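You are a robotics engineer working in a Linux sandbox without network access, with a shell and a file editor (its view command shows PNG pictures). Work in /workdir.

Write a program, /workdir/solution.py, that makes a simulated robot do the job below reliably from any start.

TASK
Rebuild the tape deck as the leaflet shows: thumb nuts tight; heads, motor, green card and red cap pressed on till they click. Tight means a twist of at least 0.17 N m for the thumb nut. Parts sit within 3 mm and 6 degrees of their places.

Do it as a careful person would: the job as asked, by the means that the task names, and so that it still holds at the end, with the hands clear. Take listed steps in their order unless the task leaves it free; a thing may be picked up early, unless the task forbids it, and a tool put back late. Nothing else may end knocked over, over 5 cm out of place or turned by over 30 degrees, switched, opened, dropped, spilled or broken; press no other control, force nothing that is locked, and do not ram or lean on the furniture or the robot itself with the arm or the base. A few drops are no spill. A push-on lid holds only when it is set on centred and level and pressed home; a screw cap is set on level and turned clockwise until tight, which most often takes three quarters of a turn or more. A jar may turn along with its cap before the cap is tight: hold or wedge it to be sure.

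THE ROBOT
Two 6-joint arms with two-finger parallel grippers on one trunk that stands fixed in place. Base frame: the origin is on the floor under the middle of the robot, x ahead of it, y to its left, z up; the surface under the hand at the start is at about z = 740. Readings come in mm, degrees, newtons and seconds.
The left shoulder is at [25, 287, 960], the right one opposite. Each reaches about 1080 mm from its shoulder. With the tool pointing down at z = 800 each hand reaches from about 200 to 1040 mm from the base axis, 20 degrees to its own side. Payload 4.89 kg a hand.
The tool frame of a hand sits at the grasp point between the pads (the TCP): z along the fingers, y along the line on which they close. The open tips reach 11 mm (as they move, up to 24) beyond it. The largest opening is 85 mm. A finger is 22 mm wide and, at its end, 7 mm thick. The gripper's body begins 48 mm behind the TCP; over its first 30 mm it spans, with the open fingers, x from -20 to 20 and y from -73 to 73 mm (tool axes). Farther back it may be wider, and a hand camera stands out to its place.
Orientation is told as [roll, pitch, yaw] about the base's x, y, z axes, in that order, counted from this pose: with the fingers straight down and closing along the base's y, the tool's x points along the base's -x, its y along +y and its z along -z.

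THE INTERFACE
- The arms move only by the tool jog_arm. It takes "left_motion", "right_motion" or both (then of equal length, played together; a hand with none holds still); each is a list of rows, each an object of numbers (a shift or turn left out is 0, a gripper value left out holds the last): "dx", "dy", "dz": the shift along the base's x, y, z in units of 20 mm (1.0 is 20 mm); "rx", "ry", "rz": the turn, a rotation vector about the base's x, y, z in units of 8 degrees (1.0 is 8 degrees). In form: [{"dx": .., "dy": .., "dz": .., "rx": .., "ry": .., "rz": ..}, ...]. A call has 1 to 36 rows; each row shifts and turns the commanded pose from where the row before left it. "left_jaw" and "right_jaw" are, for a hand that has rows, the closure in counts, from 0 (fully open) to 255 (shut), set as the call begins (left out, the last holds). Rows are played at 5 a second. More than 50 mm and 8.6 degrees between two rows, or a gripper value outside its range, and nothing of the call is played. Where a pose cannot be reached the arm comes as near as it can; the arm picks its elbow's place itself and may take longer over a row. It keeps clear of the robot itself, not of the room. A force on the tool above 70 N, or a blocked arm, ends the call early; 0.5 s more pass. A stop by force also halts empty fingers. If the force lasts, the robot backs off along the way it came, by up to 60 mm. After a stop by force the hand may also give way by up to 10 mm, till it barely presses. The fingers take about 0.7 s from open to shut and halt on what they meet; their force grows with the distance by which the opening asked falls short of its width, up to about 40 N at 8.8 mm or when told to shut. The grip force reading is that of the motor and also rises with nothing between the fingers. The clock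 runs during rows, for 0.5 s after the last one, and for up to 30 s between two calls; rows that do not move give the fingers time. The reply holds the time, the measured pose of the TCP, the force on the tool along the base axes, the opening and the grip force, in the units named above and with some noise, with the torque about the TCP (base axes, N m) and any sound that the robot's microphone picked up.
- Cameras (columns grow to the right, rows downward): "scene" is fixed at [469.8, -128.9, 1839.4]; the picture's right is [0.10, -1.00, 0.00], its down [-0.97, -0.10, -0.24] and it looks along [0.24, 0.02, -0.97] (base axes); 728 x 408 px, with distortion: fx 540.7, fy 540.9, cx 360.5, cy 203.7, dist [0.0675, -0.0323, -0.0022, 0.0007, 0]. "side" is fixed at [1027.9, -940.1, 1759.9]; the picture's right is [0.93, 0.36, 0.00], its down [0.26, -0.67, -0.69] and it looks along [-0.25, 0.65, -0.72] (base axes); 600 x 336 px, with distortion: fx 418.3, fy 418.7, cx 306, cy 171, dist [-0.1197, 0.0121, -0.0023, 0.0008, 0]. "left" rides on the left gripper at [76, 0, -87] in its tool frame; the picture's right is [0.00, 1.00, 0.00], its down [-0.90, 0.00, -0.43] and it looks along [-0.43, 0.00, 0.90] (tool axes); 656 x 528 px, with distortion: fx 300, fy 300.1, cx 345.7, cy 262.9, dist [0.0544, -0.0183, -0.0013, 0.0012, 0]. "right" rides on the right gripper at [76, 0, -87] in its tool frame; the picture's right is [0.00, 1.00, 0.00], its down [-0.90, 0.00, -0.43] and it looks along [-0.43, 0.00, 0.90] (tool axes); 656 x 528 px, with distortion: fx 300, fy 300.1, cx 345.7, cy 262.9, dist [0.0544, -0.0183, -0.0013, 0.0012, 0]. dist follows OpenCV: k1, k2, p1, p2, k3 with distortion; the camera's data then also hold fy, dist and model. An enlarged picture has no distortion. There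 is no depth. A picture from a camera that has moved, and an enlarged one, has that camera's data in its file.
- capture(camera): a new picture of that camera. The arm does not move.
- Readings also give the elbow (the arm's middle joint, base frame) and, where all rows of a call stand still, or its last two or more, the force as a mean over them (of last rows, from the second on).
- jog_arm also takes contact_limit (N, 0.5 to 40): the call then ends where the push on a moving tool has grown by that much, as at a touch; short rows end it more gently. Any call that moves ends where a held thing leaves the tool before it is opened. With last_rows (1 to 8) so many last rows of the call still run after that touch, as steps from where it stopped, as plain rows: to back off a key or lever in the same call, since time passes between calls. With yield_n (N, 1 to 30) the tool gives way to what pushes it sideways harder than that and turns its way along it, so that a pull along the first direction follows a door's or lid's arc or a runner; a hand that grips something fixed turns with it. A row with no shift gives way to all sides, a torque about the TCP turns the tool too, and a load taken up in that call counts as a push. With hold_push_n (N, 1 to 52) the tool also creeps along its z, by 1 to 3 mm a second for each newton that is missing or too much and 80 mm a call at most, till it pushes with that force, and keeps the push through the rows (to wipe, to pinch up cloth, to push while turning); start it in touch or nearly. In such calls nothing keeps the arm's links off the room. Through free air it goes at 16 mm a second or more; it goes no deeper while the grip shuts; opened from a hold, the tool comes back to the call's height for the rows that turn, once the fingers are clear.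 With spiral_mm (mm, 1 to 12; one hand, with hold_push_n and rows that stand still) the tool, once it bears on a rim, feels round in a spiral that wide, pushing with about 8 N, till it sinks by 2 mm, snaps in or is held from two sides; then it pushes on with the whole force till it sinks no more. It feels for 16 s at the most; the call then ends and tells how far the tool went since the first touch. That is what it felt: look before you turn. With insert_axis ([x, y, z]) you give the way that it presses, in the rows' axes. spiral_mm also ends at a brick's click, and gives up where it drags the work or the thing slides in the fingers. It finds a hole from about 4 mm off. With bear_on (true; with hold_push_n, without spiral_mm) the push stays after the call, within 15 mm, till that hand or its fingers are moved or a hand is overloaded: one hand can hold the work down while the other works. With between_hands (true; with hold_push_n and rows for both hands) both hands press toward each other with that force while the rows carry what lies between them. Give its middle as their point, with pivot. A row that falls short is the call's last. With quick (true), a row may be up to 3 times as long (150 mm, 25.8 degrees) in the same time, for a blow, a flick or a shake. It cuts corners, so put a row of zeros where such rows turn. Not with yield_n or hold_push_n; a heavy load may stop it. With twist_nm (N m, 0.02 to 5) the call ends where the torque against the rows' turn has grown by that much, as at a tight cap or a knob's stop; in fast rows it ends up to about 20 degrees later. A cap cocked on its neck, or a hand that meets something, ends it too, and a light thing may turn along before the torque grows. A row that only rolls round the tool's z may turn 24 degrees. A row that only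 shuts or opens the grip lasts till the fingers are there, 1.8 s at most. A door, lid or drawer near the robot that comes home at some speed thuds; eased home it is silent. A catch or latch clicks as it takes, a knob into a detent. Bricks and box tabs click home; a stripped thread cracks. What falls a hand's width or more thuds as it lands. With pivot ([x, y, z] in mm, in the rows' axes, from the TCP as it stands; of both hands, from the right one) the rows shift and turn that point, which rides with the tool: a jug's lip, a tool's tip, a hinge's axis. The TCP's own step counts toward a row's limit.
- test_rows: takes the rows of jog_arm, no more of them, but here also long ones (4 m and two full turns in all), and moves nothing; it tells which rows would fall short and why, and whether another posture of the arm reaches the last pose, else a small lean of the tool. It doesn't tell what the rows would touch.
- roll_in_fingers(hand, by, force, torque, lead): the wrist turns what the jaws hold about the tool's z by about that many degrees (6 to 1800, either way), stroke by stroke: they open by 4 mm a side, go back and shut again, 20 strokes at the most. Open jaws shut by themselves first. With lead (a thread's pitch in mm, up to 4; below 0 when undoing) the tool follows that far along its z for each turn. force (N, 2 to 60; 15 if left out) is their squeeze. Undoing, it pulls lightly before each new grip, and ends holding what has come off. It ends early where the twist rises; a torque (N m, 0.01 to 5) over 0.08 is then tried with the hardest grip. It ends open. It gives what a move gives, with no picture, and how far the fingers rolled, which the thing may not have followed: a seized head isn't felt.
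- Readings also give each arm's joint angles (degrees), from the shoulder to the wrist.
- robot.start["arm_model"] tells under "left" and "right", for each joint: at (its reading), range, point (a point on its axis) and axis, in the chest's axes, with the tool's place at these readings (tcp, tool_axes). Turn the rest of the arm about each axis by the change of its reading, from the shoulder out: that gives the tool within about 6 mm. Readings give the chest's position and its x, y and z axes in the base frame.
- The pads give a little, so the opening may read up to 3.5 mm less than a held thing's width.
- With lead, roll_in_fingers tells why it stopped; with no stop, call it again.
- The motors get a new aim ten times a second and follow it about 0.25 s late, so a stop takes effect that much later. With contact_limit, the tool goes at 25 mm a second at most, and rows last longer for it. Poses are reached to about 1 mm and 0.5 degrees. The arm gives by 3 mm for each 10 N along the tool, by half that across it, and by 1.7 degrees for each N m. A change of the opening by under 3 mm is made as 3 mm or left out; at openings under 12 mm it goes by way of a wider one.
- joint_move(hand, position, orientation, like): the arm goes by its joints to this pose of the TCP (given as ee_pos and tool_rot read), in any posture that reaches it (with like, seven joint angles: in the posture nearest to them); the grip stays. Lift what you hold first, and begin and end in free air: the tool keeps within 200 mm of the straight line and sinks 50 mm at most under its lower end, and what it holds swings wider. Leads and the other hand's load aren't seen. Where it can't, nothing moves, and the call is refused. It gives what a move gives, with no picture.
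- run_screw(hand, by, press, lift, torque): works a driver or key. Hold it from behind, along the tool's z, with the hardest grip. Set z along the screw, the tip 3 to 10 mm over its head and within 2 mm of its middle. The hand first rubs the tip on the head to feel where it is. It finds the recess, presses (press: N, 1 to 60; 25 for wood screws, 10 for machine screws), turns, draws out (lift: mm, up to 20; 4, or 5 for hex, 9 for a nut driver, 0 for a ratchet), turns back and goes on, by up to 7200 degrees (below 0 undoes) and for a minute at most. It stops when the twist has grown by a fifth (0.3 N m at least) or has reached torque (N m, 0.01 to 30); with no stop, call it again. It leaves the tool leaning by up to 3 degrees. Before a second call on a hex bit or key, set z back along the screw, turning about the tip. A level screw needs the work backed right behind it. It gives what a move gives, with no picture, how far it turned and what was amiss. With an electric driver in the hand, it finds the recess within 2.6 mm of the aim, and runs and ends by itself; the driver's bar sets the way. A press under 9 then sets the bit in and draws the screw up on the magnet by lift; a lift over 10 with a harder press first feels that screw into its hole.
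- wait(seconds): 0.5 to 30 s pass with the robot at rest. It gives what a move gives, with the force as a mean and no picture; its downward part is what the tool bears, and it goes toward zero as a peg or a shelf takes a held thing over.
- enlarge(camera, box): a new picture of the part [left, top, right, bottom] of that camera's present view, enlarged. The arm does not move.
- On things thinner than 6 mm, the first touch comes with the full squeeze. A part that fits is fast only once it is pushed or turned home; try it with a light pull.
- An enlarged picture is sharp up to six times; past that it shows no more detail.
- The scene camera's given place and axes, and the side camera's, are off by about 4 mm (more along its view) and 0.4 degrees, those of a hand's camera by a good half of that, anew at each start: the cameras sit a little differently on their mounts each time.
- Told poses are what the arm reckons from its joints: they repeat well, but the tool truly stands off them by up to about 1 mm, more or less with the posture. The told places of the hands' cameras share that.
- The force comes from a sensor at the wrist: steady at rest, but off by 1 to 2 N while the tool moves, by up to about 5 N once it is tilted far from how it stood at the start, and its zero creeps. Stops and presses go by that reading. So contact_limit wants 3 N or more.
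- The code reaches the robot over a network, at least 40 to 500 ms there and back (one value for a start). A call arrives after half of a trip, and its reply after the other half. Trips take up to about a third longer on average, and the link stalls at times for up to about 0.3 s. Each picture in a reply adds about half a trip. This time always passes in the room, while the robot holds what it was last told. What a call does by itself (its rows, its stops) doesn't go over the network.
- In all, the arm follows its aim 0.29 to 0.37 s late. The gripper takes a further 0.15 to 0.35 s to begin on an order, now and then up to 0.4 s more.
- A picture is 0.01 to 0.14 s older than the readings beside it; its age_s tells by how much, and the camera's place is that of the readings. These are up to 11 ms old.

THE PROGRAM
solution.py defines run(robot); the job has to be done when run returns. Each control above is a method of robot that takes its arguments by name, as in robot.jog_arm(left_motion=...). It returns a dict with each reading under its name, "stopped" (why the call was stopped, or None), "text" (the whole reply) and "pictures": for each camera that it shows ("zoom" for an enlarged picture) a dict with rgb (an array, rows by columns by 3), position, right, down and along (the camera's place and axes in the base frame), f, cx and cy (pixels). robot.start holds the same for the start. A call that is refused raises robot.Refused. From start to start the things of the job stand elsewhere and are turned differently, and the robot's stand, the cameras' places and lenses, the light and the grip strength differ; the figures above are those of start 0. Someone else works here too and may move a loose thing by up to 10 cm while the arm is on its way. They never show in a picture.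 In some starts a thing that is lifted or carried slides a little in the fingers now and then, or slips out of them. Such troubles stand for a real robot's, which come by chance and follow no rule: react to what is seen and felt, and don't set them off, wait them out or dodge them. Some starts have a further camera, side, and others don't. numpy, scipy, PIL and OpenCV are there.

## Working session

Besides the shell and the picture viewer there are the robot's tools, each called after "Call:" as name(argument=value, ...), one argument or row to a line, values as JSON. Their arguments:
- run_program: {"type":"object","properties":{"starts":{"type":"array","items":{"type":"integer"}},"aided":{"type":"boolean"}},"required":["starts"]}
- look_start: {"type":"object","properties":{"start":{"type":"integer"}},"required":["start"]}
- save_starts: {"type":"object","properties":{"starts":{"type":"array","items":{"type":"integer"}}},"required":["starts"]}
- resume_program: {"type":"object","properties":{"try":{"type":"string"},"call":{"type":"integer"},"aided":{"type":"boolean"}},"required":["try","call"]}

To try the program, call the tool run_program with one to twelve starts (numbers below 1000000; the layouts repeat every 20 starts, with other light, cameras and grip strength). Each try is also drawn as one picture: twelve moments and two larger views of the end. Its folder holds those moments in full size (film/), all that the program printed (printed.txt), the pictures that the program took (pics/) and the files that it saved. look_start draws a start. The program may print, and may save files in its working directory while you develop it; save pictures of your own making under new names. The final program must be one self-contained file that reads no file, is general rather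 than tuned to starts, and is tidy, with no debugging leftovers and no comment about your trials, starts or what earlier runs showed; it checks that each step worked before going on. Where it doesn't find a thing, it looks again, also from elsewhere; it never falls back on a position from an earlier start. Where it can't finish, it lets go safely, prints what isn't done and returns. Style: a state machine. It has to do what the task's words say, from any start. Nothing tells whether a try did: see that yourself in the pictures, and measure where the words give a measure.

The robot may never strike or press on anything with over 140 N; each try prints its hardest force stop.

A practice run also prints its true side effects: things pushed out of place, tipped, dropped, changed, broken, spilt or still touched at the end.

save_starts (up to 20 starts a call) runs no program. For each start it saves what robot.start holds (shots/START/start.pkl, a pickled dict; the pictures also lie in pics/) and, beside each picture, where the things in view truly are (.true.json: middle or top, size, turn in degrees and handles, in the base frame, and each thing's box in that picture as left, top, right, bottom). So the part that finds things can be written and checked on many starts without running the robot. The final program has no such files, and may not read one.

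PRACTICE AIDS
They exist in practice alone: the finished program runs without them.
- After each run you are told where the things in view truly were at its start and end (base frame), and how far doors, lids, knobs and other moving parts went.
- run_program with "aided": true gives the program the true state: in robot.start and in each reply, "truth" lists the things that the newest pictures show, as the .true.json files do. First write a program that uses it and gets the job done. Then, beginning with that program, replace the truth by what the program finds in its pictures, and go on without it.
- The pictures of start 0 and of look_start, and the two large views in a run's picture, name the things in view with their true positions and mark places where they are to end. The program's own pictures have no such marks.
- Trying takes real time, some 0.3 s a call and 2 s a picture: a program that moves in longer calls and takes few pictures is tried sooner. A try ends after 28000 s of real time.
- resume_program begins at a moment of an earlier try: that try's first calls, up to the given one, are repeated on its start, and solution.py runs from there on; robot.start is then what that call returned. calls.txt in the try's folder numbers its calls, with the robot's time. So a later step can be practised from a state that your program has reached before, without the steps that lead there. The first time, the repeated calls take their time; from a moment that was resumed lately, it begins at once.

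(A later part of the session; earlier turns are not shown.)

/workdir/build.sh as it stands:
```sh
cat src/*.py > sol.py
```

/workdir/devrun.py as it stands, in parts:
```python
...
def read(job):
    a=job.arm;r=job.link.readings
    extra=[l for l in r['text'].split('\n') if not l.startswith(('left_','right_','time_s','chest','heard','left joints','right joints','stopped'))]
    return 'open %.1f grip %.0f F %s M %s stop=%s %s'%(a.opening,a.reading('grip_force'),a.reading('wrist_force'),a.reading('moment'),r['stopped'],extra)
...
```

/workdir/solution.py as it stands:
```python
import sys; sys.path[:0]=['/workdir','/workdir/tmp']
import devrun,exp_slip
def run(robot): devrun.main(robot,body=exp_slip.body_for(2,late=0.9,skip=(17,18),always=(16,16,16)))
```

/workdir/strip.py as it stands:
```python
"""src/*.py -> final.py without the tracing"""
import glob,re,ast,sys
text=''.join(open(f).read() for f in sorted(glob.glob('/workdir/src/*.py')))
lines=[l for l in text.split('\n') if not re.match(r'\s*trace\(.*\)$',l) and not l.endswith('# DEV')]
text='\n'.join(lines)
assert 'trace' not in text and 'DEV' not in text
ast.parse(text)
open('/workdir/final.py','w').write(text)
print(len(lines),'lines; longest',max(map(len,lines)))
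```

```bash
cd /workdir && cat src/70_job.py
```

```text
# ---------------------------------------------------------------- the job

SURVEY = ((500, 330, 0), (780, 330, 0), (790, 420, 20), (690, 40, 0), (500, 40, 0))
SURVEY_HEIGHT = 1080
SURVEY_BOXES = ((0, 0, 370, 298), (286, 0, 656, 298))
SETBACKS = 10           # allowed for one step
TIGHT = 0.17            # N m
PITCH = 1.0             # of the nuts' thread


def around(point, reach):
    return point + reach * np.array([[1, 1, 0], [1, -1, 0], [-1, 1, 0], [-1, -1, 0]])


class Job:
    """The state machine. Each state is a method that returns the next one; trouble in any state
    leads to recover."""

    def __init__(self, robot):
        self.link = Link(robot)
        self.arms = [Arm(self.link, name) for name in HANDS]
        self.scene = None
        self.todo = list(STEPS)
        self.plan = None
        self.held = None        # the held part's pose in the tool's frame
        self.seat = None        # the tool's pose when it set the part on its pin
        self.tight = False      # whether the nut on that pin has stood the twist
        self.leads = []         # (spot, reach) pairs where a missing part may be
        self.fallen = set()     # the kinds of which a part has fallen, and so may lie any way
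        self.moves = 0          # of this step's part from one spot of the table to another
        self.setbacks = []

    def run(self):
        state = self.survey
        while state:
            trace("state", self, state)
            try:
                state = state()
            except Trouble as trouble:
                trace("trouble", self, trouble)
                self.setbacks.append(str(trouble))
                state = self.recover if len(self.setbacks) < SETBACKS else self.give_up

    @property
    def step(self):
        return self.todo[0]

    @property
    def arm(self):
        return self.plan.arm

    # ------------------------------------------------------------ getting about and looking

    def space(self):
        return Space(self.scene.fixtures() + placements(self.scene.loose) if self.scene else [])

    def travel(self, arm, goal, opening=None):
        """Takes the tool to the goal by a free way, with the other arm out of the way."""
        space = self.space()
        for other in self.arms:
            if other is not arm and distance(other.pose[:3, 3], other.parking[:3, 3]) > 20:
                other.follow(space.route(other, other.parking, other.opening))
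        load = np.zeros((0, 3)) if self.held is None else apply(self.held, self.step.kind.shape.outline)
        way = space.route(arm, goal, max(arm.opening, opening or 0), load)
        arm.follow(way, **(arm.jaws(opening) if opening else {}))

    def look_down(self, spot, reach, arms, twist=0, slant=0):
        """A view of all within reach of the spot, as nearly from that side and at that slant as a
        hand gets."""
        spot, space, options = np.array([*spot[:2], min(spot[2], TABLE + 40)]), self.space(), []
        for arm, lean, aside in product(arms, (0, -15, 15, -30, 30, 45), (0, 40, -40, 140, -140)):
            pose = tool_pose(spot, heading(spot - arm.base) + twist + aside, lean) @ shift(0, 0, -100 - reach)
            room = space.room(arm, pose, OPEN)
            if room and room[2] > 20:
                options.append((abs(lean - slant) + max(lean - slant, 0) + abs(aside) / 10
                                + distance(arm.pose[:3, 3], spot) / 50, arm, pose))
        if not options:
            raise Trouble("no camera gets over the spot")
        _, arm, pose = min(options, key=lambda option: option[0])
        self.travel(arm, pose, OPEN if self.held is None else None)
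        return arm.look_at(around(spot, reach))

    def look_round(self, spot, reach, arms, slant=0):
        return [self.look_down(spot, reach, arms, twist, slant) for twist in (0, 110, -110)]

    def calibrate(self, arm):
        """Corrects the place of a hand's camera, and with it that of the deck."""
        middle, space, views = self.scene.deck[:3, 3], self.space(), []
        for twist, height in ((0, 150), (90, 260), (150, 150), (-90, 260), (-150, 150)):
            pose = tool_pose(middle + height * UP, heading(middle - arm.base) + 10 * arm.side + twist)
            nearer = (arm.base - middle) * (1, 1, 0) / distance(arm.base, middle)
            for back in range(0, 160, 20):
                room = space.room(arm, shift(*back * nearer) @ pose, OPEN)
                if room and room[2] > 20 and room[0].stretch < 800:
                    self.travel(arm, shift(*back * nearer) @ pose)
                    views.append(arm.look_at(apply(self.scene.deck, DECK.outline)))
                    break
        if len(views) < 3:
            raise Trouble(f"the {arm.name} camera does not get round the chassis")
        mount, deck = calibrate(views, arm.mount, self.scene.deck)
        supports = [support([view], DECK, deck) for view in views]
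        if min(supports) < max(0.25, max(supports) / 2):
            raise Trouble(f"the {arm.name} camera's pictures of the chassis do not agree")
        arm.mount, arm.calibrated, self.scene.deck = mount, True, deck
        trace("calibrated", self, arm, views)

    def candidates(self):
        return [thing for thing in self.scene.loose if thing.kind is self.step.kind]

    def hunt(self, views, spot, reach):
        """Adds the step's part to the loose things, if the views show one more near the spot."""
        scene, kind = self.scene, self.step.kind
        sure = [thing for thing in scene.loose if thing.likeness > 0.6 or thing.kind is kind]
        found = hunt(views, kind, spot, reach, scene.fixtures() + placements(sure))
        if found:
            scene.loose = [thing for thing in scene.loose if thing in sure
                           or distance(thing.middle, found.middle) > kind.shape.radius + 10] + [found]
            self.fallen.add(kind)
        return found

    def plan_for(self, thing):
        """Plans the thing's next move; tells whether there is one."""
        plan = Planner(self.scene, self.arms, thing, self.step).plan()
        if not plan and len(self.setbacks) > 1:
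            self.scene.loose = [other for other in self.scene.loose if other.kind in KINDS]
            planner = Planner(self.scene, self.arms, thing, self.step)
            plan = planner.plan() or planner.fetch_out(thing.pose)
        self.plan = plan or self.plan
        return plan is not None

    # ------------------------------------------------------------ the part in the hand

    def gripping(self):
        return self.arm.opening > 4 if self.plan.askew else -3.5 < self.arm.opening - self.plan.width < 2

    def measure_held(self, view, lifted=True):
        """Finds how the part sits between the pads. While it rests on the table its height is
        known; once it is lifted, it either stays as it was or has slid down or tipped."""
        shape, pose = self.step.kind.shape, view.tool @ self.held
        axes = placed(turn("z", heading(view.tool[:3, 1]) - 90), apply(pose, shape.middle))

        def tried(level, down, tip, spread):
            found = fit([view], shape, twisted(axes, (level, 0, -down, 0, tip, 0)) @ pose, spread, axes)
            moved, turned = apply(found, shape.middle) - axes[:3, 3], rotation_between(pose, found)
            doubt = np.linalg.norm(moved) / 100 + np.linalg.norm(turned) / 200 + (moved[2] > 0.5)
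            return support([view], shape, found) - doubt, found

        if lifted:
            score, same = tried(0, 0, 0, (0.1, 0.3, 0.03, 0.03, 0.03, 0.1))
            guesses = [(score + 0.06, same)] + [tried(0, down, tip, (0.1, 0.3, 3, 0.03, 2, 0.1))
                                                for down in (0, 3, 6, 9) for tip in range(-24, 25, 8)]
        else:
            levels = [] if self.step.kind is BAR else (-12, -9, -6, -3, 3, 6, 9, 12)
            (score, same), *guesses = (tried(level, 0, 0, (3, 1, 0.05, 0.1, 0.1, 0.5)) for level in (0, *levels))
            guesses.append((score + 0.15 * self.plan.mounts, same))
        before = self.held  # DEV
        self.held = inverse(view.tool) @ max(guesses, key=lambda guess: guess[0])[1]
        trace("held", self, view, before)

    def look_at_held(self, lifted=True):
        shape = self.step.kind.shape
        middle = apply(self.arm.pose @ self.held, shape.middle)
        if not self.plan.askew:
            self.measure_held(self.arm.look_at(around(middle, shape.radius + 5)), lifted)

    def sight(self):
        """Measures the held part and the deck under it in one picture; tells whether the deck
        is about where it was."""
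        arm, step = self.arm, self.step
        part = step.kind.shape, arm.pose @ self.held
        view = arm.look_at(np.vstack([around(apply(self.scene.deck, step.place), 45), apply(part[1], part[0].outline)]))
        if not self.gripping():
            raise Trouble(f"the {step.kind.name} slipped")
        self.measure_held(view)
        before = self.scene.deck  # DEV
        found = self.scene.refit_deck(view, [part])
        trace("deck", self, view, before)
        return found

    def seated(self):
        """The tool's pose that puts the held part at its place."""
        step, tool = self.step, self.plan.put
        tool = spin(-lean_of((tool @ self.held)[:3, 2])) @ tool
        if not step.kind.round:
            skew = heading(self.scene.deck[:3, 0]) - heading((tool @ self.held)[:3, 0])
            tool = turn("z", wrap(2 * skew) / 2) @ tool
        return shift(*(apply(self.scene.deck, step.place) - (tool @ self.held)[:3, 3])) @ tool

    def gap(self):
        """How far the held part is above its place."""
        return (self.arm.pose @ self.held)[2, 3] - apply(self.scene.deck, self.step.place)[2]

    def above(self, height):
        """Whether the part is still held, has not clicked, and is so far above its place."""
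        return self.gripping() and not self.link.clicked and self.gap() > height

    def held_straight(self):
        return self.held[2, 2] < -np.cos(np.radians(4))

    def let_go(self, height):
        """Opens the fingers a little and takes the tool straight up to this height."""
        arm = self.arm
        if arm.reading("grip_force") > 5:
            arm.set_fingers(arm.opening + 8)
        self.held = None
        arm.move(raised(arm.pose, max(0, height - arm.pose[2, 3])), 20)

    def take_back(self):
        """Makes the plan end where it began, on the table."""
        self.plan = replace(self.plan, put=self.plan.pick, mounts=False)
        return self.set_aside

    def rise_in(self, view):
        """How far above its place the view shows the step's part; None if it is not on its pin."""
        step, scene = self.step, self.scene
        before = scene.deck  # DEV
        scene.refit_deck(view, [(step.kind.shape, scene.deck @ shift(*step.place))])
        trace("deck", self, view, before)
        return scene.rise(view, step)

    # ------------------------------------------------------------ states: finding

    def survey(self):
        """Looks over the whole table with both hands."""
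        views = {arm: [] for arm in self.arms}
        for arm, (x, y, lean) in product(self.arms, SURVEY):
            self.travel(arm, tool_pose((x, y * arm.side, SURVEY_HEIGHT), 0, lean), OPEN)
            views[arm] += [arm.enlarge(box) for box in SURVEY_BOXES]
        every = [view for arm in self.arms for view in views[arm]]
        if self.scene:
            self.scene.deck = self.scene.find_deck(every)
        else:
            self.scene = Scene(every)
        for arm in reversed(self.arms):
            if not arm.calibrated:
                self.calibrate(arm)
                for view in views[arm]:
                    view.mount_on(arm.mount)
        self.scene.loose = []
        self.scene.notice(every)
        self.leads = [(apply(self.scene.leaflet, (-20, aside, 0)), 130) for aside in (-130, 130)]
        self.leads.append((self.scene.deck[:3, 3], 170))
        self.leads += [(thing.middle, 50) for thing in sorted(self.scene.loose, key=lambda thing: -thing.likeness)
                       if thing.likeness < 0.75]
        trace("scene", self, every)
        return self.choose

    def choose(self):
        """Picks the part for the next step and plans its move."""
        if not self.todo:
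            return self.finish
        place, things = apply(self.scene.deck, self.step.place), self.candidates()
        if things and self.step.kind in self.fallen:
            return self.inspect
        for thing in sorted(things, key=lambda thing: distance(thing.middle, place) - 1000 * thing.likeness):
            if self.plan_for(thing):
                return self.approach
        return self.search

    def search(self):
        """Follows the next lead to a missing part: on the bare table first, and then on the deck
        and against other things. When there is no lead, it surveys anew."""
        kind = self.step.kind
        if not self.leads:
            raise Trouble(f"there is no {kind.name} that a hand can take")
        spot, reach = self.leads.pop()
        view = self.look_down(spot, reach + 30, self.arms)
        self.scene.notice([view], spot, reach)
        trace("scene", self, [view])
        if len(self.candidates()) < sum(step.kind is kind for step in self.todo):
            self.hunt(self.look_round(spot, reach + 10, self.arms, 15), spot, reach)
        return self.choose

    def inspect(self):
        """Finds from three sides how the last found part of a kind that has fallen lies."""
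        thing = self.candidates()[-1]
        views = self.look_round(thing.middle, thing.kind.shape.radius + 25, self.arms, 15)
        self.scene.loose.remove(thing)
        found = self.hunt(views, thing.middle, 21)
        if not found:
            raise Trouble(f"the {thing.kind.name} is not where it seemed to be")
        if not self.plan_for(found):
            raise Trouble(f"no hand can take the {thing.kind.name} where it lies")
        return self.pick

    def approach(self):
        """Goes over the part and makes sure of it from close by."""
        thing, arm = self.plan.thing, self.arm
        self.travel(arm, raised(self.plan.pick, HOVER), OPEN)
        view = arm.look_at(around(thing.middle, thing.kind.shape.radius + 35))
        self.scene.loose.remove(thing)
        self.scene.notice([view], thing.middle, 30)
        trace("scene", self, [view])
        for found in self.scene.loose:
            if found.kind is thing.kind and distance(found.middle, thing.middle) < 30:
                return self.pick if self.plan_for(found) else self.choose
        self.leads.append((thing.middle, 130))
        if self.setbacks:
            self.fallen.add(thing.kind)
        raise Trouble(f"the {thing.kind.name} is not where it was seen")

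    def find_deck(self):
        """Looks for the deck all round where it stood."""
        self.scene.deck = self.scene.find_deck(self.look_round(self.scene.deck[:3, 3], 200, [self.arm]))
        trace("found deck", self, self.scene.deck[:3, 3])
        return self.aim

    # ------------------------------------------------------------ states: handling

    def pick(self):
        plan, arm = self.plan, self.arm
        trace("plan", self)
        self.travel(arm, raised(plan.pick, HOVER), plan.opening)
        self.scene.loose.remove(plan.thing)
        self.leads.append((plan.thing.middle, 130))
        arm.move(raised(plan.pick, 36))
        arm.move(plan.pick, 5, contact_limit=6)
        arm.jog([{}], **arm.jaws(0))
        trace("read", self, "gripped")
        if not self.gripping():
            raise Trouble(f"the fingers missed the {plan.thing.kind.name}")
        self.leads.pop()
        self.held = inverse(arm.pose) @ plan.thing.pose
        self.look_at_held(lifted=False)
        arm.move(raised(plan.pick, HOVER), 20)
        trace("read", self, "lifted")
        return self.aim if plan.mounts else self.set_aside

    def set_aside(self):
        """Sets the part down on the table, to take it again in a better way."""
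        plan, arm = self.plan, self.arm
        goal = plan.put @ inverse(plan.pick) @ plan.thing.pose
        self.travel(arm, raised(plan.put, HOVER))
        self.look_at_held()
        put = goal @ inverse(self.held)
        room = self.space().room(arm, put, arm.opening)
        if not room or room[1] < -2:        # it has tipped too far to be set straight
            trace("TIPPED", self, room and room[1])
            put = plan.put
        arm.move(raised(put, 15), 20)
        arm.play(arm.line(arm.pose, raised(put, -7), 4), contact_limit=4)
        trace("read", self, "put")
        self.scene.loose.append(Thing(self.step.kind, goal, 1.0))
        self.let_go(put[2, 3] + HOVER)
        self.moves += 1
        if self.moves > 3:
            raise Trouble(f"the {self.step.kind.name} does not come to lie well")
        return self.choose

    def aim(self):
        """Brings the part over its place, and then just over its pin, measuring each time."""
        arm, step = self.arm, self.step
        self.travel(arm, raised(self.seated(), step.hover))
        if not self.sight():
            self.setbacks.append("the chassis has moved")
            return self.find_deck if len(self.setbacks) < SETBACKS else self.give_up
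        if self.held_straight():
            arm.move(raised(self.seated(), step.length + 9), 20)
            self.sight()
        return self.lower if self.held_straight() else self.take_back()

    def lower(self):
        """Sets the part on its pin. Where it sticks it is wiggled, and where it bears on the pin's
        end the hand feels round for the hole."""
        arm, step, seat = self.arm, self.step, self.seated()
        entry = raised(seat, step.length + 5)
        arm.move(entry, 20)
        arm.settle(entry)
        trace("seat", self, seat, "entry")
        self.link.clicked = self.tight = False
        arm.play(arm.line(arm.pose, raised(seat, -3.5), 4), contact_limit=8)
        trace("seat", self, seat, "lowered")
        entered = step.length - 1.5 if step.fastening else 2.5
        for last in (False, True):
            for force in (12, 22) if step.fastening == "press" else (8,):
                if self.above(entered):
                    arm.press(force, 1.5)
                    trace("seat", self, seat, "wiggled")
            if self.above(step.length - 1.5) and not last:
                arm.jog([{}, {}], hold_push_n=12, spiral_mm=3)
                trace("seat", self, seat, "spiral")
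                arm.move(placed(seat @ self.held, (arm.pose @ self.held)[:3, 3]) @ inverse(self.held))
                trace("seat", self, seat, "straightened")
        if not self.link.clicked and not self.above(-2.7):
            raise Trouble(f"the {step.kind.name} has missed its pin")
        if self.above(entered + 0.5):
            raise Trouble(f"the {step.kind.name} does not go on")
        if step.fastening == "press":
            return self.press
        self.seat = arm.pose
        return self.screw if step.fastening else self.release

    def press(self):
        """Presses the held part ever harder till it clicks. One that does not is let go only if
        it is seen to be on its pin."""
        arm, step = self.arm, self.step
        seat = self.seated()  # DEV
        for force in (22, 32, 40):
            if self.above(-np.inf):
                arm.press(force)
                trace("seat", self, seat, "pushed")
        if not self.link.clicked:
            rise = self.rise_in(arm.look_at(around(apply(self.scene.deck, step.place), 45)))
            if rise is None or rise > step.length - 1:
                raise Trouble(f"the {step.kind.name} does not go on")
        self.seat = arm.pose
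        return self.release

    def screw(self):
        """Starts the nut on its thread, runs it down till the twist rises, and nips it up."""
        arm = self.arm
        seat = self.seated()  # DEV
        arm.jog([{}] * 3 + [{"rz": -2.0}] * 5 + [{}], hold_push_n=6)
        trace("seat", self, seat, "started")
        self.seat = arm.pose
        twists = [1.45 * TIGHT, 1.45 * TIGHT, 1.2 * TIGHT, 1.2 * TIGHT]
        while twists and self.gap() > -4:
            reply = self.link.call("roll_in_fingers", hand=arm.name, by=1800, torque=1.15 * TIGHT, lead=PITCH)
            trace("seat", self, seat, "rolled")
            if arm.opening < self.plan.width / 2:
                break
            if reply["stopped"]:
                self.tight |= "torque asked" in reply["stopped"]
                arm.jog([{"rz": 1.0}] * 3 + [{}])
                arm.jog([{}], **arm.jaws(0))
                stopped = arm.jog([{"rz": -0.25}] * 12, twist_nm=twists.pop(0))["stopped"]
                trace("seat", self, seat, "nipped")
                if stopped:
                    arm.jog([{"rz": -0.25}] * 4 + [{}])     # the wrist springs back after a stop
                    trace("seat", self, seat, "finished")
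                    self.tight = True
                    break
        self.seat = arm.pose
        return self.release

    def release(self):
        trace("prerelease", self)
        self.let_go(self.seat[2, 3] + self.step.hover)
        return self.check

    def check(self):
        """Looks whether the part sits at its place, in doubt also from another side."""
        step, arm = self.step, self.arm
        middle = apply(self.scene.deck @ shift(*step.place), step.kind.shape.middle)
        reach = max(45, step.kind.shape.radius + 5)
        rise = self.rise_in(arm.look_at(around(middle, reach)))
        if not self.link.clicked and (rise is None or rise > 2.5):
            trace("DOUBT", self, rise)
            rise = self.rise_in(self.look_down(middle, reach + 15, [arm], 90))
        if step.fastening == "press" and not self.link.clicked:
            return self.retake if rise is None else self.push
        if step.fastening == "press" or (rise is not None and rise <= 2.5 and (self.tight or not step.fastening)):
            return self.next_step
        return self.retake

    def push(self):
        """Presses a part home with the shut fingertips on its top."""
        arm, step = self.arm, self.step
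        top = apply(self.scene.deck, step.place) + UP * (step.kind.shape.outline[:, 2].max() + fingertip(0))
        top = placed(self.seat, top)
        self.travel(arm, raised(top, step.hover))
        arm.move(raised(top, 14), 20, **arm.jaws(0))
        arm.play(arm.line(arm.pose, raised(top, -2), 4), contact_limit=6)
        for force in (30, 52):
            if not self.link.clicked:
                arm.jog([{}] * 10, hold_push_n=force)
                trace("seat", self, top, "pushed top")
        arm.move(raised(top, step.hover), 20)
        arm.set_fingers(OPEN)
        rise = self.rise_in(arm.look_at(around(top[:3, 3] - UP * 35, 45)))
        if not self.link.clicked and (rise is None or rise > 1.5):
            raise Trouble(f"the {step.kind.name} does not click")
        return self.next_step

    def retake(self):
        """Takes a part that does not sit right up again from where it was let go."""
        arm, step, seat = self.arm, self.step, self.seat
        self.setbacks.append(f"the {step.kind.name} does not sit right")
        if len(self.setbacks) >= SETBACKS:
            return self.give_up
        self.travel(arm, raised(seat, step.hover), self.plan.width + 8)
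        self.seat = None
        self.leads.append((seat[:3, 3], 130))
        self.fallen.add(step.kind)
        arm.move(raised(seat, 20))
        arm.play(arm.line(arm.pose, seat, 5), contact_limit=6)
        arm.jog([{}], **arm.jaws(0))
        if step.fastening == "screw" and self.gripping():
            for _ in range(3):
                reply = self.link.call("roll_in_fingers", hand=arm.name, by=-1800, torque=0.5, lead=-PITCH)
                trace("seat", self, seat, "undone")
                if self.gripping():
                    break
        if not self.gripping():
            raise Trouble(f"the fingers missed the {step.kind.name}")
        self.leads.pop()
        self.held = inverse(self.plan.pick) @ self.plan.thing.pose
        self.look_at_held(lifted=False)
        arm.move(raised(arm.pose, step.hover), 20)
        return self.aim

    def next_step(self):
        self.scene.mounted.append(self.todo.pop(0))
        self.seat, self.moves, self.leads, self.setbacks = None, 0, [], []
        return self.choose

    # ------------------------------------------------------------ states: ending and mending

    def recover(self):
        """Gets the hands clear, and takes the job up again from what is known."""
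        if self.seat is not None:
            return self.release
        if self.held is not None and not self.gripping():
            self.held = None
            self.fallen.add(self.step.kind)
            self.leads.append((self.arm.pose[:3, 3], 130))
        for arm in self.arms:
            rise = TABLE + 150 - arm.pose[2, 3]
            if self.held is None and arm.reading("grip_force") > 5:
                arm.set_fingers(arm.opening + 8)
            if rise > 0:
                arm.move(raised(arm.pose, rise), 20)
        if self.held is None:
            return self.search if self.leads else self.survey
        return self.take_back() if self.plan.mounts else self.set_aside

    def finish(self):
        for arm in self.arms:
            self.travel(arm, arm.parking, OPEN)
        print("The tape deck is rebuilt.")

    def give_up(self):
        """Sets down what is held, and tells what is not done."""
        with suppress(Trouble):
            if self.held is not None and self.seat is None and self.gripping():
                self.arm.move(raised(self.arm.pose, max(5, TABLE + 150 - self.arm.pose[2, 3])), 20)
                self.take_back()()
        with suppress(Trouble):
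            if self.plan:
                self.let_go(TABLE + 150)
        print(f"Stopped, because {self.setbacks[-1]}.")
        print("Not mounted:", ", ".join(step.kind.name for step in self.todo))


def run(robot):
    Job(robot).run()
```

```bash
cd /workdir && cat src/40_scene.py
```

```text
# ---------------------------------------------------------------- the scene

GRID_CORNER, GRID_SIZE = np.array([200.0, -800.0]), (1100, 1600)
LEVEL = (20, 20, 1e-4, 1e-4, 1e-4, 20)


class Trouble(Exception):
    """Something did not go as planned."""


@dataclass(eq=False)
class Thing:
    kind: Kind
    pose: np.ndarray
    likeness: float = 0.0

    @property
    def middle(self):
        return apply(self.pose, self.kind.shape.middle)

    @property
    def upright(self):
        return self.pose[2, 2] > 0.95

    @property
    def standing(self):
        """Whether it stands on the table as it will stand on the deck."""
        return self.pose[2, 2] > 0.9999 and abs(self.pose[2, 3] - TABLE) < 0.1


def placements(things):
    return [(thing.kind.shape, thing.pose) for thing in things]


def from_above(view, mask, height):
    """A mask of the view, cast on the level grid of 1 mm cells at this height."""
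    lens = np.array([[view.focal, 0, view.centre[0]], [0, view.focal, view.centre[1]], [0, 0, 1]])
    plane = np.c_[[0, 1, 0], [1, 0, 0], (*GRID_CORNER, height) - view.eye]
    return cv2.warpPerspective(mask.astype(np.uint8), lens @ view.camera[:3, :3].T @ plane, GRID_SIZE[::-1],
                               flags=cv2.INTER_NEAREST | cv2.WARP_INVERSE_MAP) > 0


def chart(views, height, known=()):
    """For each cell, how many views show it, and how many of them show it as bare table."""
    seen, bare = np.zeros((2, *GRID_SIZE), np.uint8)
    for view in views:
        clear = ~view.silhouette((view.gripper, view.tool), *known, grow=5 * view.focal / (view.eye[2] - TABLE))
        seen += from_above(view, clear, height)
        bare += from_above(view, clear & ~view.foreign, height)
    return seen, bare


def patches(mask, smallest):
    """The outlines, in the base frame, of the mask's patches of at least this area."""
    outlines = cv2.findContours(mask.astype(np.uint8), cv2.RETR_EXTERNAL, cv2.CHAIN_APPROX_NONE)[0]
    return [np.float32(outline[:, 0, ::-1] + GRID_CORNER) for outline in outlines
            if cv2.contourArea(outline) >= smallest]


def cells(points):
    """Points of the base frame as the corners of a polygon on the grid."""
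    return (np.asarray(points)[:, :2] - GRID_CORNER)[:, ::-1].round().astype(np.int32)


def on_grid(points):
    """The index, into a grid, of the cells under the points."""
    return tuple(np.clip(cells(points)[:, ::-1], 0, np.subtract(GRID_SIZE, 1)).T)


def rectangle(outline):
    """The middle, the length, the width and the heading of the rectangle round an outline."""
    middle, (length, width), yaw = cv2.minAreaRect(outline)
    return (middle, length, width, yaw) if length > width else (middle, width, length, yaw + 90)


def best_views(views, points, others=(), share=0.8):
    """The views that show that share of the points, the best first."""
    middle = points.mean(0)
    shown = [(view.inside(view.project(points)[0]) & view.unblocked(points, others)).mean() for view in views]
    sharp = [view.focal * (view.eye[2] - middle[2]) / np.sum((view.eye - middle) ** 2) for view in views]
    return [views[i] for i in np.argsort(-np.power(shown, 4) * sharp) if shown[i] >= share]


def likeness(view, kind, pose, others, covered):
    """How well the picture bears out such a part there, from 0 to about 1: by its edges, by its
    colour, and by the table showing round it but not through it."""
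    per_mm = view.per_mm(apply(pose, kind.shape.middle))
    body = view.silhouette((kind.shape, pose))
    away = cv2.distanceTransform((~body).astype(np.uint8), cv2.DIST_L2, 3)
    if (body & ~covered).sum() <= 0.3 * body.sum():
        return 0.0
    rim, body = (away > 2) & (away < 3 + 2 * per_mm) & ~covered, body & ~covered
    outline = view.foreign[body].mean() - (view.foreign[rim].mean() if rim.any() else 0)
    colour = min(1.0, view.tinted(kind.colour[:3])[body].mean() / kind.colour[3])
    edges = support([view], kind.shape, pose, others, max(0.5, 1.2 / per_mm))
    return float(np.sqrt(colour) * (outline + edges) / 2)


class Patch:
    """Something on the table, in a coarse picture that is 1 on it, -1 on the bare table and 0
    where the view is blocked."""

    def __init__(self, view, outline, covered):
        self.view = view
        self.spot, self.length, _, self.direction = rectangle(outline)
        middle = np.array([*self.spot, TABLE + 8])
        self.scale = 1 / view.per_mm(middle)
        self.size = int(2 * self.length + 50)
        self.corner = view.project(middle)[0] - self.size / 2 / self.scale
        self.picture = self.crop(np.where(covered, 0, np.where(view.foreign, 1, -1)))
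        own = np.zeros(self.picture.shape, np.uint8)
        cv2.fillPoly(own, [self.pixels(np.c_[outline, np.full(len(outline), middle[2])]).astype(np.int32)], 1)
        self.own = cv2.dilate(own, disc(7)) > 0

    def crop(self, image):
        return cv2.warpAffine(np.float32(image), np.c_[np.eye(2), -self.corner] * self.scale, (self.size,) * 2)

    def pixels(self, points):
        return (self.view.project(points)[0] - self.corner) * self.scale

    def match(self, shape, pose):
        """Slides the shape's silhouette over the patch; returns the best score and its pose."""
        solids = [self.pixels(apply(pose, solid)) for solid in shape.solids]
        low, high = np.vstack(solids).min(0) - 6, np.vstack(solids).max(0) + 7
        body = np.zeros((high - low)[::-1].astype(int), np.uint8)
        if max(body.shape) > self.size:
            return -1.0, pose
        for solid in solids:
            cv2.fillConvexPoly(body, cv2.convexHull(np.int32((solid - low - 0.5) * 8 + 4)), 1, shift=3)
        rim = cv2.dilate(body, disc(5)) - cv2.dilate(body, disc(2))
        scores = cv2.matchTemplate(np.where(self.own, self.picture, np.minimum(self.picture, 0)),
                                   np.float32(body / body.sum() - rim / rim.sum()) / 2, cv2.TM_CCORR)
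        _, score, _, at = cv2.minMaxLoc(scores)
        middle = apply(pose, shape.middle)
        ray = self.view.ray(self.view.project(middle)[0] + (at - low) / self.scale)
        return score, shift(*(self.view.eye + ray * (middle[2] - self.view.eye[2]) / ray[2] - middle)) @ pose

    def guesses(self, kind):
        """The poses in which such a part would best make this patch."""
        extent = np.ptp(kind.shape.outline, axis=0)
        tinted = self.crop(self.view.tinted(kind.colour[:3]))[self.own].sum()
        if extent[0] > 1.8 * self.length + 10 or tinted < 0.2 * kind.colour[3] * extent[0] * extent[1]:
            return []
        guesses = []
        for rest in (STANDING, *kind.rests):
            yaws = range(0, 360, 10) if rest[2, 2] < 0.5 else [0] if kind.round else range(0, 180, 10)
            matches = [self.match(kind.shape, kind.resting(rest, self.spot, yaw))
                       for yaw in ([self.direction] if kind is BAR else yaws)]
            peaks = [(score, kind, pose) for i, (score, pose) in enumerate(matches)
                     if score >= max(matches[(i + near) % len(matches)][0] for near in range(-3, 4))]
            guesses += sorted(peaks, key=lambda peak: -peak[0])[:4]
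        return guesses


def recognise(views, outline, kinds, others):
    """The likeliest part of these kinds that lies within the outline, if any is likely. Shade and
    glare spoil the colours, so in doubt the next view is asked."""
    things = []
    for view in views:
        covered = view.silhouette((view.gripper, view.tool), *others, grow=3)
        patch = Patch(view, outline, covered)
        guesses = sorted((guess for kind in kinds for guess in patch.guesses(kind)), key=lambda guess: -guess[0])
        for match, kind, pose in guesses:
            if match > guesses[0][0] - 0.3:
                pose = fit([view], kind.shape, pose, LEVEL, others=others)
                things.append(Thing(kind, pose, likeness(view, kind, pose, others, covered)))
        if any(thing.likeness > 0.72 for thing in things):
            break
    return max((thing for thing in things if thing.likeness > 0.45), key=lambda thing: thing.likeness, default=None)


def unknown_thing(outline):
    middle, length, width, yaw = rectangle(outline)
    return Thing(Kind("unknown thing", Shape(boxes=[block(length / 2, width / 2, 0, 25)], step=5.0)),
                 placed(turn("z", yaw), (*middle, TABLE)))


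class Scene:
    """What is known of the table: the deck, the leaflet, the mounted and the loose things."""

    def __init__(self, views):
        _, bare = chart(views, TABLE + 4)
        outlines = patches(cv2.morphologyEx(np.minimum(bare, 1), cv2.MORPH_OPEN, disc(8)), 20000)
        if not outlines:
            raise Trouble("the table is not in sight")
        table = np.zeros(GRID_SIZE, np.uint8)
        cv2.fillConvexPoly(table, cv2.convexHull(cells(np.vstack(outlines))), 1)
        self.table = cv2.erode(table, disc(9)) > 0
        self.mounted = []
        self.loose = []
        self.deck = self.find_deck(views)
        self.leaflet = self._find_leaflet(views)

    def _large_patches(self, views, height):
        seen, bare = chart(views, height)
        solid = cv2.morphologyEx(np.uint8(self.table & (seen > 0) & (bare == 0)), cv2.MORPH_CLOSE, disc(4))
        return [rectangle(outline) for outline in patches(cv2.morphologyEx(solid, cv2.MORPH_OPEN, disc(40)), 1)]

    def find_deck(self, views):
        """The deck's pose, wherever it stands in these views."""
        guesses = []
        for middle, length, width, yaw in self._large_patches(views, TABLE + PLATE - 2):
            if abs(length - 270) < 35 and abs(width - 190) < 35:
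                near = sorted(views, key=lambda view: distance(view.eye, middle))[:6]
                for flip in (0, 180):
                    pose = placed(turn("z", yaw + flip), (*middle, TABLE + PLATE))
                    for view in near:
                        found = fit([view], DECK, pose, LEVEL, reaches=(8, 6, 4, 2))
                        guesses.append((support([view], DECK, found, self.on_deck(found), 1.2), pose, found))
        if not guesses:
            raise Trouble("the chassis is not in sight")
        pose = max(guesses, key=lambda guess: sum(other[0] for other in guesses if other[1] is guess[1]))[1]
        return fit(sorted(views, key=lambda view: distance(view.eye, pose[:3, 3]))[:6], DECK, pose, LEVEL,
                   reaches=(8, 6, 4, 3, 2))

    def _find_leaflet(self, views):
        for middle, length, width, yaw in self._large_patches(views, TABLE + 4):
            if length > 350:
                back = turn("z", yaw + (90 if np.sin(np.radians(yaw)) < 0 else -90))
                return placed(back, (*middle, TABLE)) @ shift(-width / 2, 0, 0)
        raise Trouble("the leaflet is not in sight")

    def on_deck(self, deck):
        """The (shape, pose) pairs of the mounted parts, for this pose of the deck."""
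        return [(step.kind.shape, deck @ shift(*step.place)) for step in self.mounted]

    def fixtures(self):
        """The (shape, pose) pairs of the deck, of what is mounted on it and of the leaflet."""
        return [(DECK, self.deck), *self.on_deck(self.deck), (LEAFLET, self.leaflet)]

    def notice(self, views, spot=(0, 0), reach=np.inf):
        """Renews the loose things within reach of the spot, as far as these views show them."""
        deck = self.fixtures()[:-1]
        kinds = dict.fromkeys(step.kind for step in STEPS if step not in self.mounted)
        self.loose = [thing for thing in self.loose if distance(thing.middle, spot) > reach
                      or not best_views(views, apply(thing.pose, thing.kind.shape.outline), deck)]
        for dissent in (0, 0.5, 0.5):       # shiny parts mirror the table in some views
            known = placements(self.loose)
            seen, bare = chart(views, TABLE + 8, self.fixtures() + known)
            solid = np.uint8(self.table & (seen > 0) & (bare <= dissent * seen))
            solid = cv2.morphologyEx(solid, cv2.MORPH_CLOSE, disc(2))
            unknown = []
            for outline in patches(cv2.morphologyEx(solid, cv2.MORPH_OPEN, disc(3)), 50):
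                middle = outline.mean(0)
                border = np.c_[middle + 1.2 * (outline - middle), np.full(len(outline), TABLE + 8)]
                showing = best_views(views, border[::len(border) // 12], deck, 0.5)
                if showing and distance(middle, spot) < reach:
                    near = [pair for pair in known if distance(pair[1][:3, 3], middle) < pair[0].radius + 80]
                    thing = recognise(showing[:3], outline, kinds, deck + near)
                    (self.loose if thing else unknown).append(thing or unknown_thing(outline))
            if dissent and len(self.loose) == len(known):
                break
        self.loose += unknown

    def refit_deck(self, view, others):
        """Corrects the deck's pose by a close view; tells whether the view bears it out."""
        others = self.on_deck(self.deck) + others
        for reaches in ((2, 1.4, 1, 0.7, 0.7), (8, 6, 4, 3, 2, 1.4, 1, 0.7)):
            deck = fit([view], DECK, self.deck, (5, 5, 0.05, 1e-4, 1e-4, 1), others=others, reaches=reaches)
            if support([view], DECK, deck, others) > 0.5:
                self.deck = deck
                return True
        return False

    def rise(self, view, step):
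        """How far above its place the view shows a step's part on its pin; None if it is not there."""
        shape, place, others = step.kind.shape, self.deck @ shift(*step.place), self.fixtures()[:-1]
        poses = [fit([view], shape, raised(place, height), (0.2, 0.2, 3, 1e-4, 1e-4, 3), others=others)
                 for height in np.arange(0, step.length + 2, 3.5)]
        supports = [support([view], shape, pose, others) for pose in poses]
        best = int(np.argmax(np.add(supports, 0.1 * (np.arange(len(poses)) == 0))))
        trace("rise", view, step, poses, supports, best, others)
        there = supports[best] > (0.45 if step.fastening == "press" else 0.25)
        return poses[best][2, 3] - place[2, 3] if there else None
```

```bash
cd /workdir && sh build.sh && python strip.py && cp final.py solution.py && python -c "import ast;ast.parse(open('solution.py').read())" && python -m pyflakes solution.py 2>&1 | head; cat f.sh; cat tmp/exp_slip.py; ls runs | tail -12
```

```text
1885 lines; longest 121
python3.13: No module named pyflakes
f () 
{ 
    sh lg.sh $1 400 | sed -e 's/stopped in row [0-9]* ([a-z]* hand): //; s/; the commanded pose.*trip//; s/; the commanded pose[^[]*/ /; s/the [a-z]* tool went since the first touch/went/; s/open [0-9.]* grip [0-9]* //; s/ real=.*//' | awk -v a="$2" -v b="$3" '/^==/{match($0,/call [0-9]+/);c=substr($0,RSTART+5,RLENGTH-5)+0} c>=a&&c<=b' | grep -v -E '^== (choose|release|check|recover)|lifted' | cut -c1-${4:-190}
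}
import devrun
from devrun import *
def body_for(n,late=0.6,skip=(2,18),always=()):
  def body(job):
    seed=int(abs(job.link.readings['left_ee_pos'][0]*10+job.link.readings['right_ee_pos'][1]*1000));rng=np.random.default_rng(seed)
    job.todo=[s for s in job.todo if STEPS.index(s) not in skip]
    doomed=[job.todo[i] for i in rng.choice(len(job.todo),n,replace=False)]
    doomed+=[STEPS[i] for i in always]
    P('doomed',[s.kind.name for s in doomed])
    aim=job.aim
    def aim2():
        if job.step not in doomed: return aim()
        doomed.remove(job.step);arm=job.arm
        goal=raised(job.seated(),job.step.hover)
        space=job.space()
        for other in job.arms:
            if other is not arm and distance(other.pose[:3,3],other.parking[:3,3])>20: other.follow(space.route(other,other.parking,other.opening))
        way=space.route(arm,goal,arm.opening,apply(job.held,job.step.kind.shape.outline))
        k=int(len(way)*(rng.uniform(.5,1) if rng.random()<late else rng.uniform(0,.5)));k=max(0,k-3)
        if k: arm.follow(way[:k])
        arm.play(way[k:k+4],**arm.jaws(arm.opening+14));arm.jog([{}],**arm.jaws(0))
        raise Trouble('DROP at deck %s'%apply(inverse(job.scene.deck),arm.pose[:3,3]).round())
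    aim2.__name__='aim';job.aim=aim2
    give_up=job.give_up
    def go_on():
        give_up();P('GAVE UP',job.step.kind.name)
        job.todo.pop(0);job.seat,job.moves,job.setbacks,job.held,job.leads=None,0,[],None,[]
        return job.choose
    job.give_up=go_on
    job.run()
  return body
037_start121
037_start122
037_start123
037_start125
038_start100
038_start102
038_start105
038_start107
038_start110
038_start113
038_start116
038_start118
```

```bash
cd /workdir && grep -n -E 'doomed|GAVE UP|TROUBLE|trouble|DROP' runs/038_start118/log.txt | cut -c1-200 | head -50; echo; grep -n -E 'doomed|GAVE UP|TROUBLE|trouble|DROP' runs/038_start116/log.txt | cut -c1-200 | head -50
```

```text
2:doomed ['audio head', 'green card', 'bridge bar', 'bridge bar', 'bridge bar']
118:  TROUBLE the fingers missed the guide roller open 0.0 grip 23 F [-0.6, -1.0, 0.3] M [0.14, -0.06, 0.01] stop=None []
186:  TROUBLE DROP at deck [212. -20. 106.] open 0.0 grip 26 F [-0.6, -1.0, 0.2] M [0.14, -0.07, -0.01] stop=None []
193:  TROUBLE there is no audio head that a hand can take open 85.3 grip 0 F [-1.5, -1.0, -0.1] M [0.13, -0.15, 0.06] stop=None ['1.80 times; it has an f, cx and cy of its own']
330:  TROUBLE DROP at deck [-98.  50. 113.] open 0.0 grip 26 F [-0.2, -0.3, -1.0] M [0.06, -0.02, 0.0] stop=None []
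340:  TROUBLE the fingers missed the green card open 32.0 grip 31 F [-0.4, -0.4, 0.4] M [0.05, -0.06, 0.05] stop=None []
350:  TROUBLE the fingers missed the green card open 32.0 grip 32 F [-0.7, -0.1, 0.1] M [0.0, -0.09, 0.04] stop=None []
360:  TROUBLE the fingers missed the green card open 32.0 grip 32 F [-0.1, -0.3, 0.3] M [0.03, -0.05, 0.05] stop=None []
370:  TROUBLE the fingers missed the green card open 32.0 grip 32 F [-0.3, 0.0, 0.5] M [0.01, -0.09, 0.05] stop=None []
380:  TROUBLE the fingers missed the green card open 31.7 grip 32 F [-0.3, -0.7, 3.2] M [0.05, 0.02, 0.04] stop=None []
406:  TROUBLE the green card does not come to lie well open 46.1 grip 0 F [0.2, 2.2, -0.5] M [-0.25, -0.01, -0.21] stop=None []
420:  TROUBLE the left arm was stopped in row 7 (left hand): the held thing left the tool; the commanded pose is now the measured one open 0.0 grip 26 F [-0.1, 0.1, -0.3] M [-0.03, -0.01, 0.0] stop=st
435:  TROUBLE the green card does not come to lie well open 47.9 grip 0 F [-0.7, -0.3, 0.2] M [0.03, -0.1, -0.03] stop=None []
450:  TROUBLE the green card does not come to lie well open 46.1 grip 0 F [1.1, 0.6, -0.7] M [-0.19, 0.12, -0.03] stop=None []
452:GAVE UP green card
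606:  TROUBLE the left arm was stopped in row 5 (left hand): the held thing left the tool; the commanded pose is now the measured one open 0.0 grip 25 F [-0.7, 0.1, -1.1] M [-0.01, -0.1, -0.01] stop=s
619:  TROUBLE DROP at deck [-12.  11.  97.] open 0.0 grip 23 F [-0.4, 0.1, -0.1] M [-0.02, -0.06, 0.0] stop=None []
627:  TROUBLE no hand can take the bridge bar where it lies open 85.0 grip 0 F [-0.2, -0.6, -0.5] M [0.05, -0.02, 0.01] stop=None ['1.71 times; it has an f, cx and cy of its own']
638:  TROUBLE no hand can take the bridge bar where it lies open 85.0 grip 0 F [-0.7, 0.2, -0.7] M [-0.02, -0.09, 0.02] stop=None ['1.73 times; it has an f, cx and cy of its own']
645:  TROUBLE no hand can take the bridge bar where it lies open 85.0 grip 0 F [-0.6, -0.2, -1.2] M [-0.01, -0.04, 0.01] stop=None ['1.71 times; it has an f, cx and cy of its own']
653:  TROUBLE no hand can take the bridge bar where it lies open 85.0 grip 0 F [-0.9, -0.5, -1.0] M [0.02, -0.1, 0.02] stop=None ['1.71 times; it has an f, cx and cy of its own']
660:  TROUBLE no hand can take the bridge bar where it lies open 85.0 grip 0 F [-0.8, -0.6, -0.9] M [0.04, -0.08, 0.02] stop=None ['1.71 times; it has an f, cx and cy of its own']
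667:  TROUBLE no hand can take the bridge bar where it lies open 85.0 grip 0 F [-0.8, 0.0, -0.9] M [0.0, -0.1, 0.02] stop=None ['1.73 times; it has an f, cx and cy of its own']
678:  TROUBLE no hand can take the bridge bar where it lies open 85.0 grip 0 F [-1.1, -0.2, -0.9] M [0.04, -0.14, 0.01] stop=None ['1.76 times; it has an f, cx and cy of its own']
685:  TROUBLE no hand can take the bridge bar where it lies open 85.0 grip 0 F [-1.2, -0.6, -1.2] M [0.04, -0.12, 0.02] stop=None ['1.72 times; it has an f, cx and cy of its own']
687:GAVE UP bridge bar

2:doomed ['guide roller', 'red cap', 'bridge bar', 'bridge bar', 'bridge bar']
23:  TROUBLE the fingers missed the dull drum half open 0.0 grip 35 F [0.3, 0.4, 0.3] M [-0.06, 0.03, 0.0] stop=None []
154:  TROUBLE DROP at deck [ 99.  28. 102.] open 0.0 grip 36 F [1.0, -1.1, -1.1] M [0.18, 0.14, -0.02] stop=None []
285:  TROUBLE DROP at deck [-49.  10.  97.] open 0.0 grip 35 F [0.5, -0.3, -1.0] M [0.05, 0.11, 0.01] stop=None []
520:  TROUBLE DROP at deck [-20.  -4.  96.] open 0.0 grip 34 F [1.5, -0.5, -0.9] M [0.06, 0.21, -0.01] stop=None []
545:  TROUBLE DROP at deck [-113.   42.   97.] open 0.0 grip 33 F [0.4, -1.1, -1.0] M [0.15, 0.08, 0.01] stop=None []
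558:  TROUBLE DROP at deck [-70.  54.  97.] open 0.0 grip 34 F [0.5, -1.4, -1.4] M [0.19, 0.1, 0.02] stop=None []
566:  TROUBLE no hand can take the bridge bar where it lies open 84.8 grip 0 F [-0.2, -1.2, -0.8] M [0.16, -0.01, 0.03] stop=None ['1.77 times; it has an f, cx and cy of its own']
580:  TROUBLE the fingers missed the bridge bar open 20.0 grip 44 F [1.6, -0.4, 0.2] M [0.06, 0.19, -0.1] stop=None []
588:  TROUBLE no hand can take the bridge bar where it lies open 84.5 grip 0 F [0.8, -0.2, 0.5] M [0.01, 0.07, -0.04] stop=None ['1.72 times; it has an f, cx and cy of its own']
596:  TROUBLE no hand can take the bridge bar where it lies open 84.5 grip 0 F [1.5, -1.4, -0.5] M [0.14, 0.19, -0.09] stop=None ['1.72 times; it has an f, cx and cy of its own']
603:  TROUBLE no hand can take the bridge bar where it lies open 84.5 grip 0 F [2.2, -0.7, -0.1] M [0.07, 0.28, -0.09] stop=None ['1.72 times; it has an f, cx and cy of its own']
610:  TROUBLE no hand can take the bridge bar where it lies open 84.5 grip 0 F [2.0, -1.3, -0.3] M [0.18, 0.27, -0.01] stop=None ['1.75 times; it has an f, cx and cy of its own']
624:  TROUBLE the fingers missed the bridge bar open 20.0 grip 44 F [2.5, -0.8, 0.4] M [0.09, 0.28, -0.07] stop=None []
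626:GAVE UP bridge bar
```

```bash
cd /workdir && cat src/50_arm.py
```

```text
# ---------------------------------------------------------------- the arms

JAW_OPENINGS = (0, 8.8, 18.4, 31.3, 45.2, 58.5, 72.4, 85.3)
JAW_COUNTS = (255, 230, 200, 160, 120, 80, 40, 0)
OPEN = 85.0
LONGEST_STRETCH = 815.0


class Link:
    """The robot, and what it has read last."""

    def __init__(self, robot):
        self.robot = robot
        self.readings = dict(robot.start)
        self.clicked = False

    def call(self, control, **arguments):
        try:
            reply = getattr(self.robot, control)(**arguments)
        except self.robot.Refused as refusal:
            raise Trouble(f"{control} was refused: {refusal}") from None
        self.readings.update(reply)
        self.clicked |= any(line.startswith("heard") and ("snap" in line or "click" in line)
                            for line in reply["text"].splitlines())
        return reply


@dataclass
class Posture:
    """The arm's elbow and wrist joints, how far it is stretched and how far its hand is twisted."""
    joints: np.ndarray
    stretch: float
    azimuth: float
    twist: float


class Arm:
    def __init__(self, link, name):
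        self.link, self.name = link, name
        self.side = 1 if name == "left" else -1
        self.base = np.array([60.0, 420.0 * self.side, 960.0])
        self.lens = link.readings["pictures"][name]
        self.hue = table_hue(self.lens["rgb"])
        camera = shift(*self.lens["position"])
        camera[:3, :3] = np.array([self.lens[axis] for axis in ("right", "down", "along")]).T
        camera[:3, :3] = Rotation.from_matrix(camera[:3, :3]).as_matrix()
        self.mount = inverse(self.pose) @ camera
        self.calibrated = False
        self.parking = tool_pose((420, 650 * self.side, 1080), 0)

    def reading(self, name):
        return self.link.readings[f"{self.name}_{name}"]

    @property
    def pose(self):
        pose = shift(*self.reading("ee_pos"))
        pose[:3, :3] = Rotation.from_euler("xyz", self.reading("tool_rot"), degrees=True).as_matrix()
        return pose @ FINGERS_DOWN

    @property
    def opening(self):
        return self.reading("opening")

    def posture(self, pose):
        """How the arm stands when the tool has this pose, if it can."""
        along = pose[:3, 2]
        wrist = pose[:3, 3] - 242 * along
        away = distance(wrist, self.base)
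        if away < 250:
            return None
        azimuth = np.radians(heading(wrist - self.base)) + self.side * np.arcsin(134 / away)
        ahead, aside = turn("z", np.degrees(azimuth))[:3, :2].T
        outward = np.cross(along, aside)
        outward /= np.linalg.norm(outward)
        inner = wrist - 100 * outward + 127 * self.side * aside
        out, up = (inner - self.base) @ ahead, inner[2] - self.base[2]
        stretch = float(np.hypot(out, up))
        twist = np.degrees(np.arctan2(np.cross(outward, pose[:3, 0]) @ along, -outward @ pose[:3, 0]))
        if not 200 < stretch < LONGEST_STRETCH or abs(twist) > 170 or abs(along @ aside) > 0.9:
            return None
        rise = np.arctan2(up, out) + np.arccos((stretch ** 2 + 425 ** 2 - 392 ** 2) / (850 * stretch))
        elbow = self.base + 425 * (np.cos(rise) * ahead + np.sin(rise) * UP)
        joints = np.array([elbow, inner, wrist - 100 * outward, wrist + 15 * outward])
        return Posture(joints, stretch, float(np.degrees(azimuth)), float(twist))

    def _attitude(self, pose):
        """The tool's lean, and its yaw as counted without passing the wrist's stop."""
        lean = lean_of(-pose[:3, 2])
        facing = heading(pose[:3, 3] - 242 * pose[:3, 2] - self.base) + 12 * self.side
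        return lean, facing + wrap(heading(-(spin(-lean) @ pose)[:3, 0]) - facing)

    def line(self, start, goal, pace=40.0):
        """The poses of the rows that lead straight from one pose to another."""
        (lean, yaw), (last_lean, last_yaw) = self._attitude(start), self._attitude(goal)
        run, tip = goal[:3, 3] - start[:3, 3], last_lean - lean
        count = int(max(np.linalg.norm(run) / pace, (np.linalg.norm(tip) + abs(last_yaw - yaw)) / 8)) + 1
        return [placed(spin(lean + share * tip) @ turn("z", yaw + share * (last_yaw - yaw)) @ FINGERS_DOWN,
                       start[:3, 3] + share * run) for share in np.arange(1, count + 1) / count]

    def jog(self, rows, **options):
        return self.link.call("jog_arm", **{f"{self.name}_motion": rows}, **options)

    def play(self, poses, **options):
        """Goes through the poses and comes to rest; returns why it was stopped, if it was."""
        rows = []
        for start, end in zip([self.pose, *poses], poses):
            step = *(end[:3, 3] - start[:3, 3]) / 20, *rotation_between(start, end) / 8
            rows.append(dict(zip(("dx", "dy", "dz", "rx", "ry", "rz"), map(float, step))))
        rows.append({})
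        for first in range(0, len(rows), 36):
            stopped = self.jog(rows[first:first + 36], **options)["stopped"]
            if stopped:
                return stopped
        return None

    def follow(self, poses, **options):
        """Goes a way on which nothing is expected to be met."""
        stopped = self.play(poses, **options)
        if stopped:
            raise Trouble(f"the {self.name} arm was {stopped}")

    def move(self, goal, pace=40.0, **options):
        self.follow(self.line(self.pose, goal, pace), **options)

    def settle(self, goal):
        """Corrects what is left of the way to the goal; the arm ignores steps of under a millimetre."""
        for _ in range(2):
            if (distance(self.pose[:3, 3], goal[:3, 3]) > 0.35
                    or np.linalg.norm(rotation_between(self.pose, goal)) > 0.4):
                self.play([raised(goal, 4), goal])

    def press(self, force, wiggle=0.0):
        """Pushes along the tool, going twice round a circle of this radius. Under a push the arm
        gives outwards; that, and any force from the side, is made up for."""
        felt, inward = np.array(self.reading("wrist_force")), heading(self.base - self.pose[:3, 3])
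        centre = 0.15 * felt[:2] + 0.045 * (force - felt[2]) * turn("z", inward)[:2, 0]
        circle = [centre + wiggle * turn("z", inward + angle)[:2, 0] for angle in range(0, 720, 60) if wiggle]
        steps = np.diff([0 * centre, *circle, centre], axis=0) / 20
        rows = [{"dx": float(dx), "dy": float(dy)} for dx, dy in steps]
        self.jog([{}] * 3 + rows + [{}] * max(2, 6 - len(rows)), hold_push_n=force)

    def jaws(self, opening):
        """The option of a move that sets the fingers to this opening."""
        return {f"{self.name}_jaw": int(round(np.interp(opening, JAW_OPENINGS, JAW_COUNTS)))}

    def set_fingers(self, opening):
        self.jog([{}, {}], **self.jaws(opening))

    def enlarge(self, box):
        picture = self.link.call("enlarge", camera=self.name, box=[int(side) for side in box])
        return View(picture["pictures"]["zoom"], self.pose, self.mount, self.opening, self.hue)

    def look_at(self, points):
        """An enlarged view that holds the points, as far as the camera sees them."""
        local = apply(inverse(self.pose @ self.mount), points)
        flat = local[:, :2] / np.maximum(local[:, 2:], 20)
        size = np.array(self.lens["rgb"].shape[1::-1])
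        bulge = 1 + self.lens["dist"][0] * np.minimum((flat ** 2).sum(1, keepdims=True), 1)
        pixels = np.clip(flat * bulge * self.lens["f"] + (self.lens["cx"], self.lens["cy"]), 0, size)
        half = size / 2 * np.clip((np.ptp(pixels, axis=0) / size).max(), 1 / 6, 0.95)
        middle = np.clip((pixels.min(0) + pixels.max(0)) / 2, half, size - half)
        return self.enlarge([*(middle - half), *(middle + half)])
```

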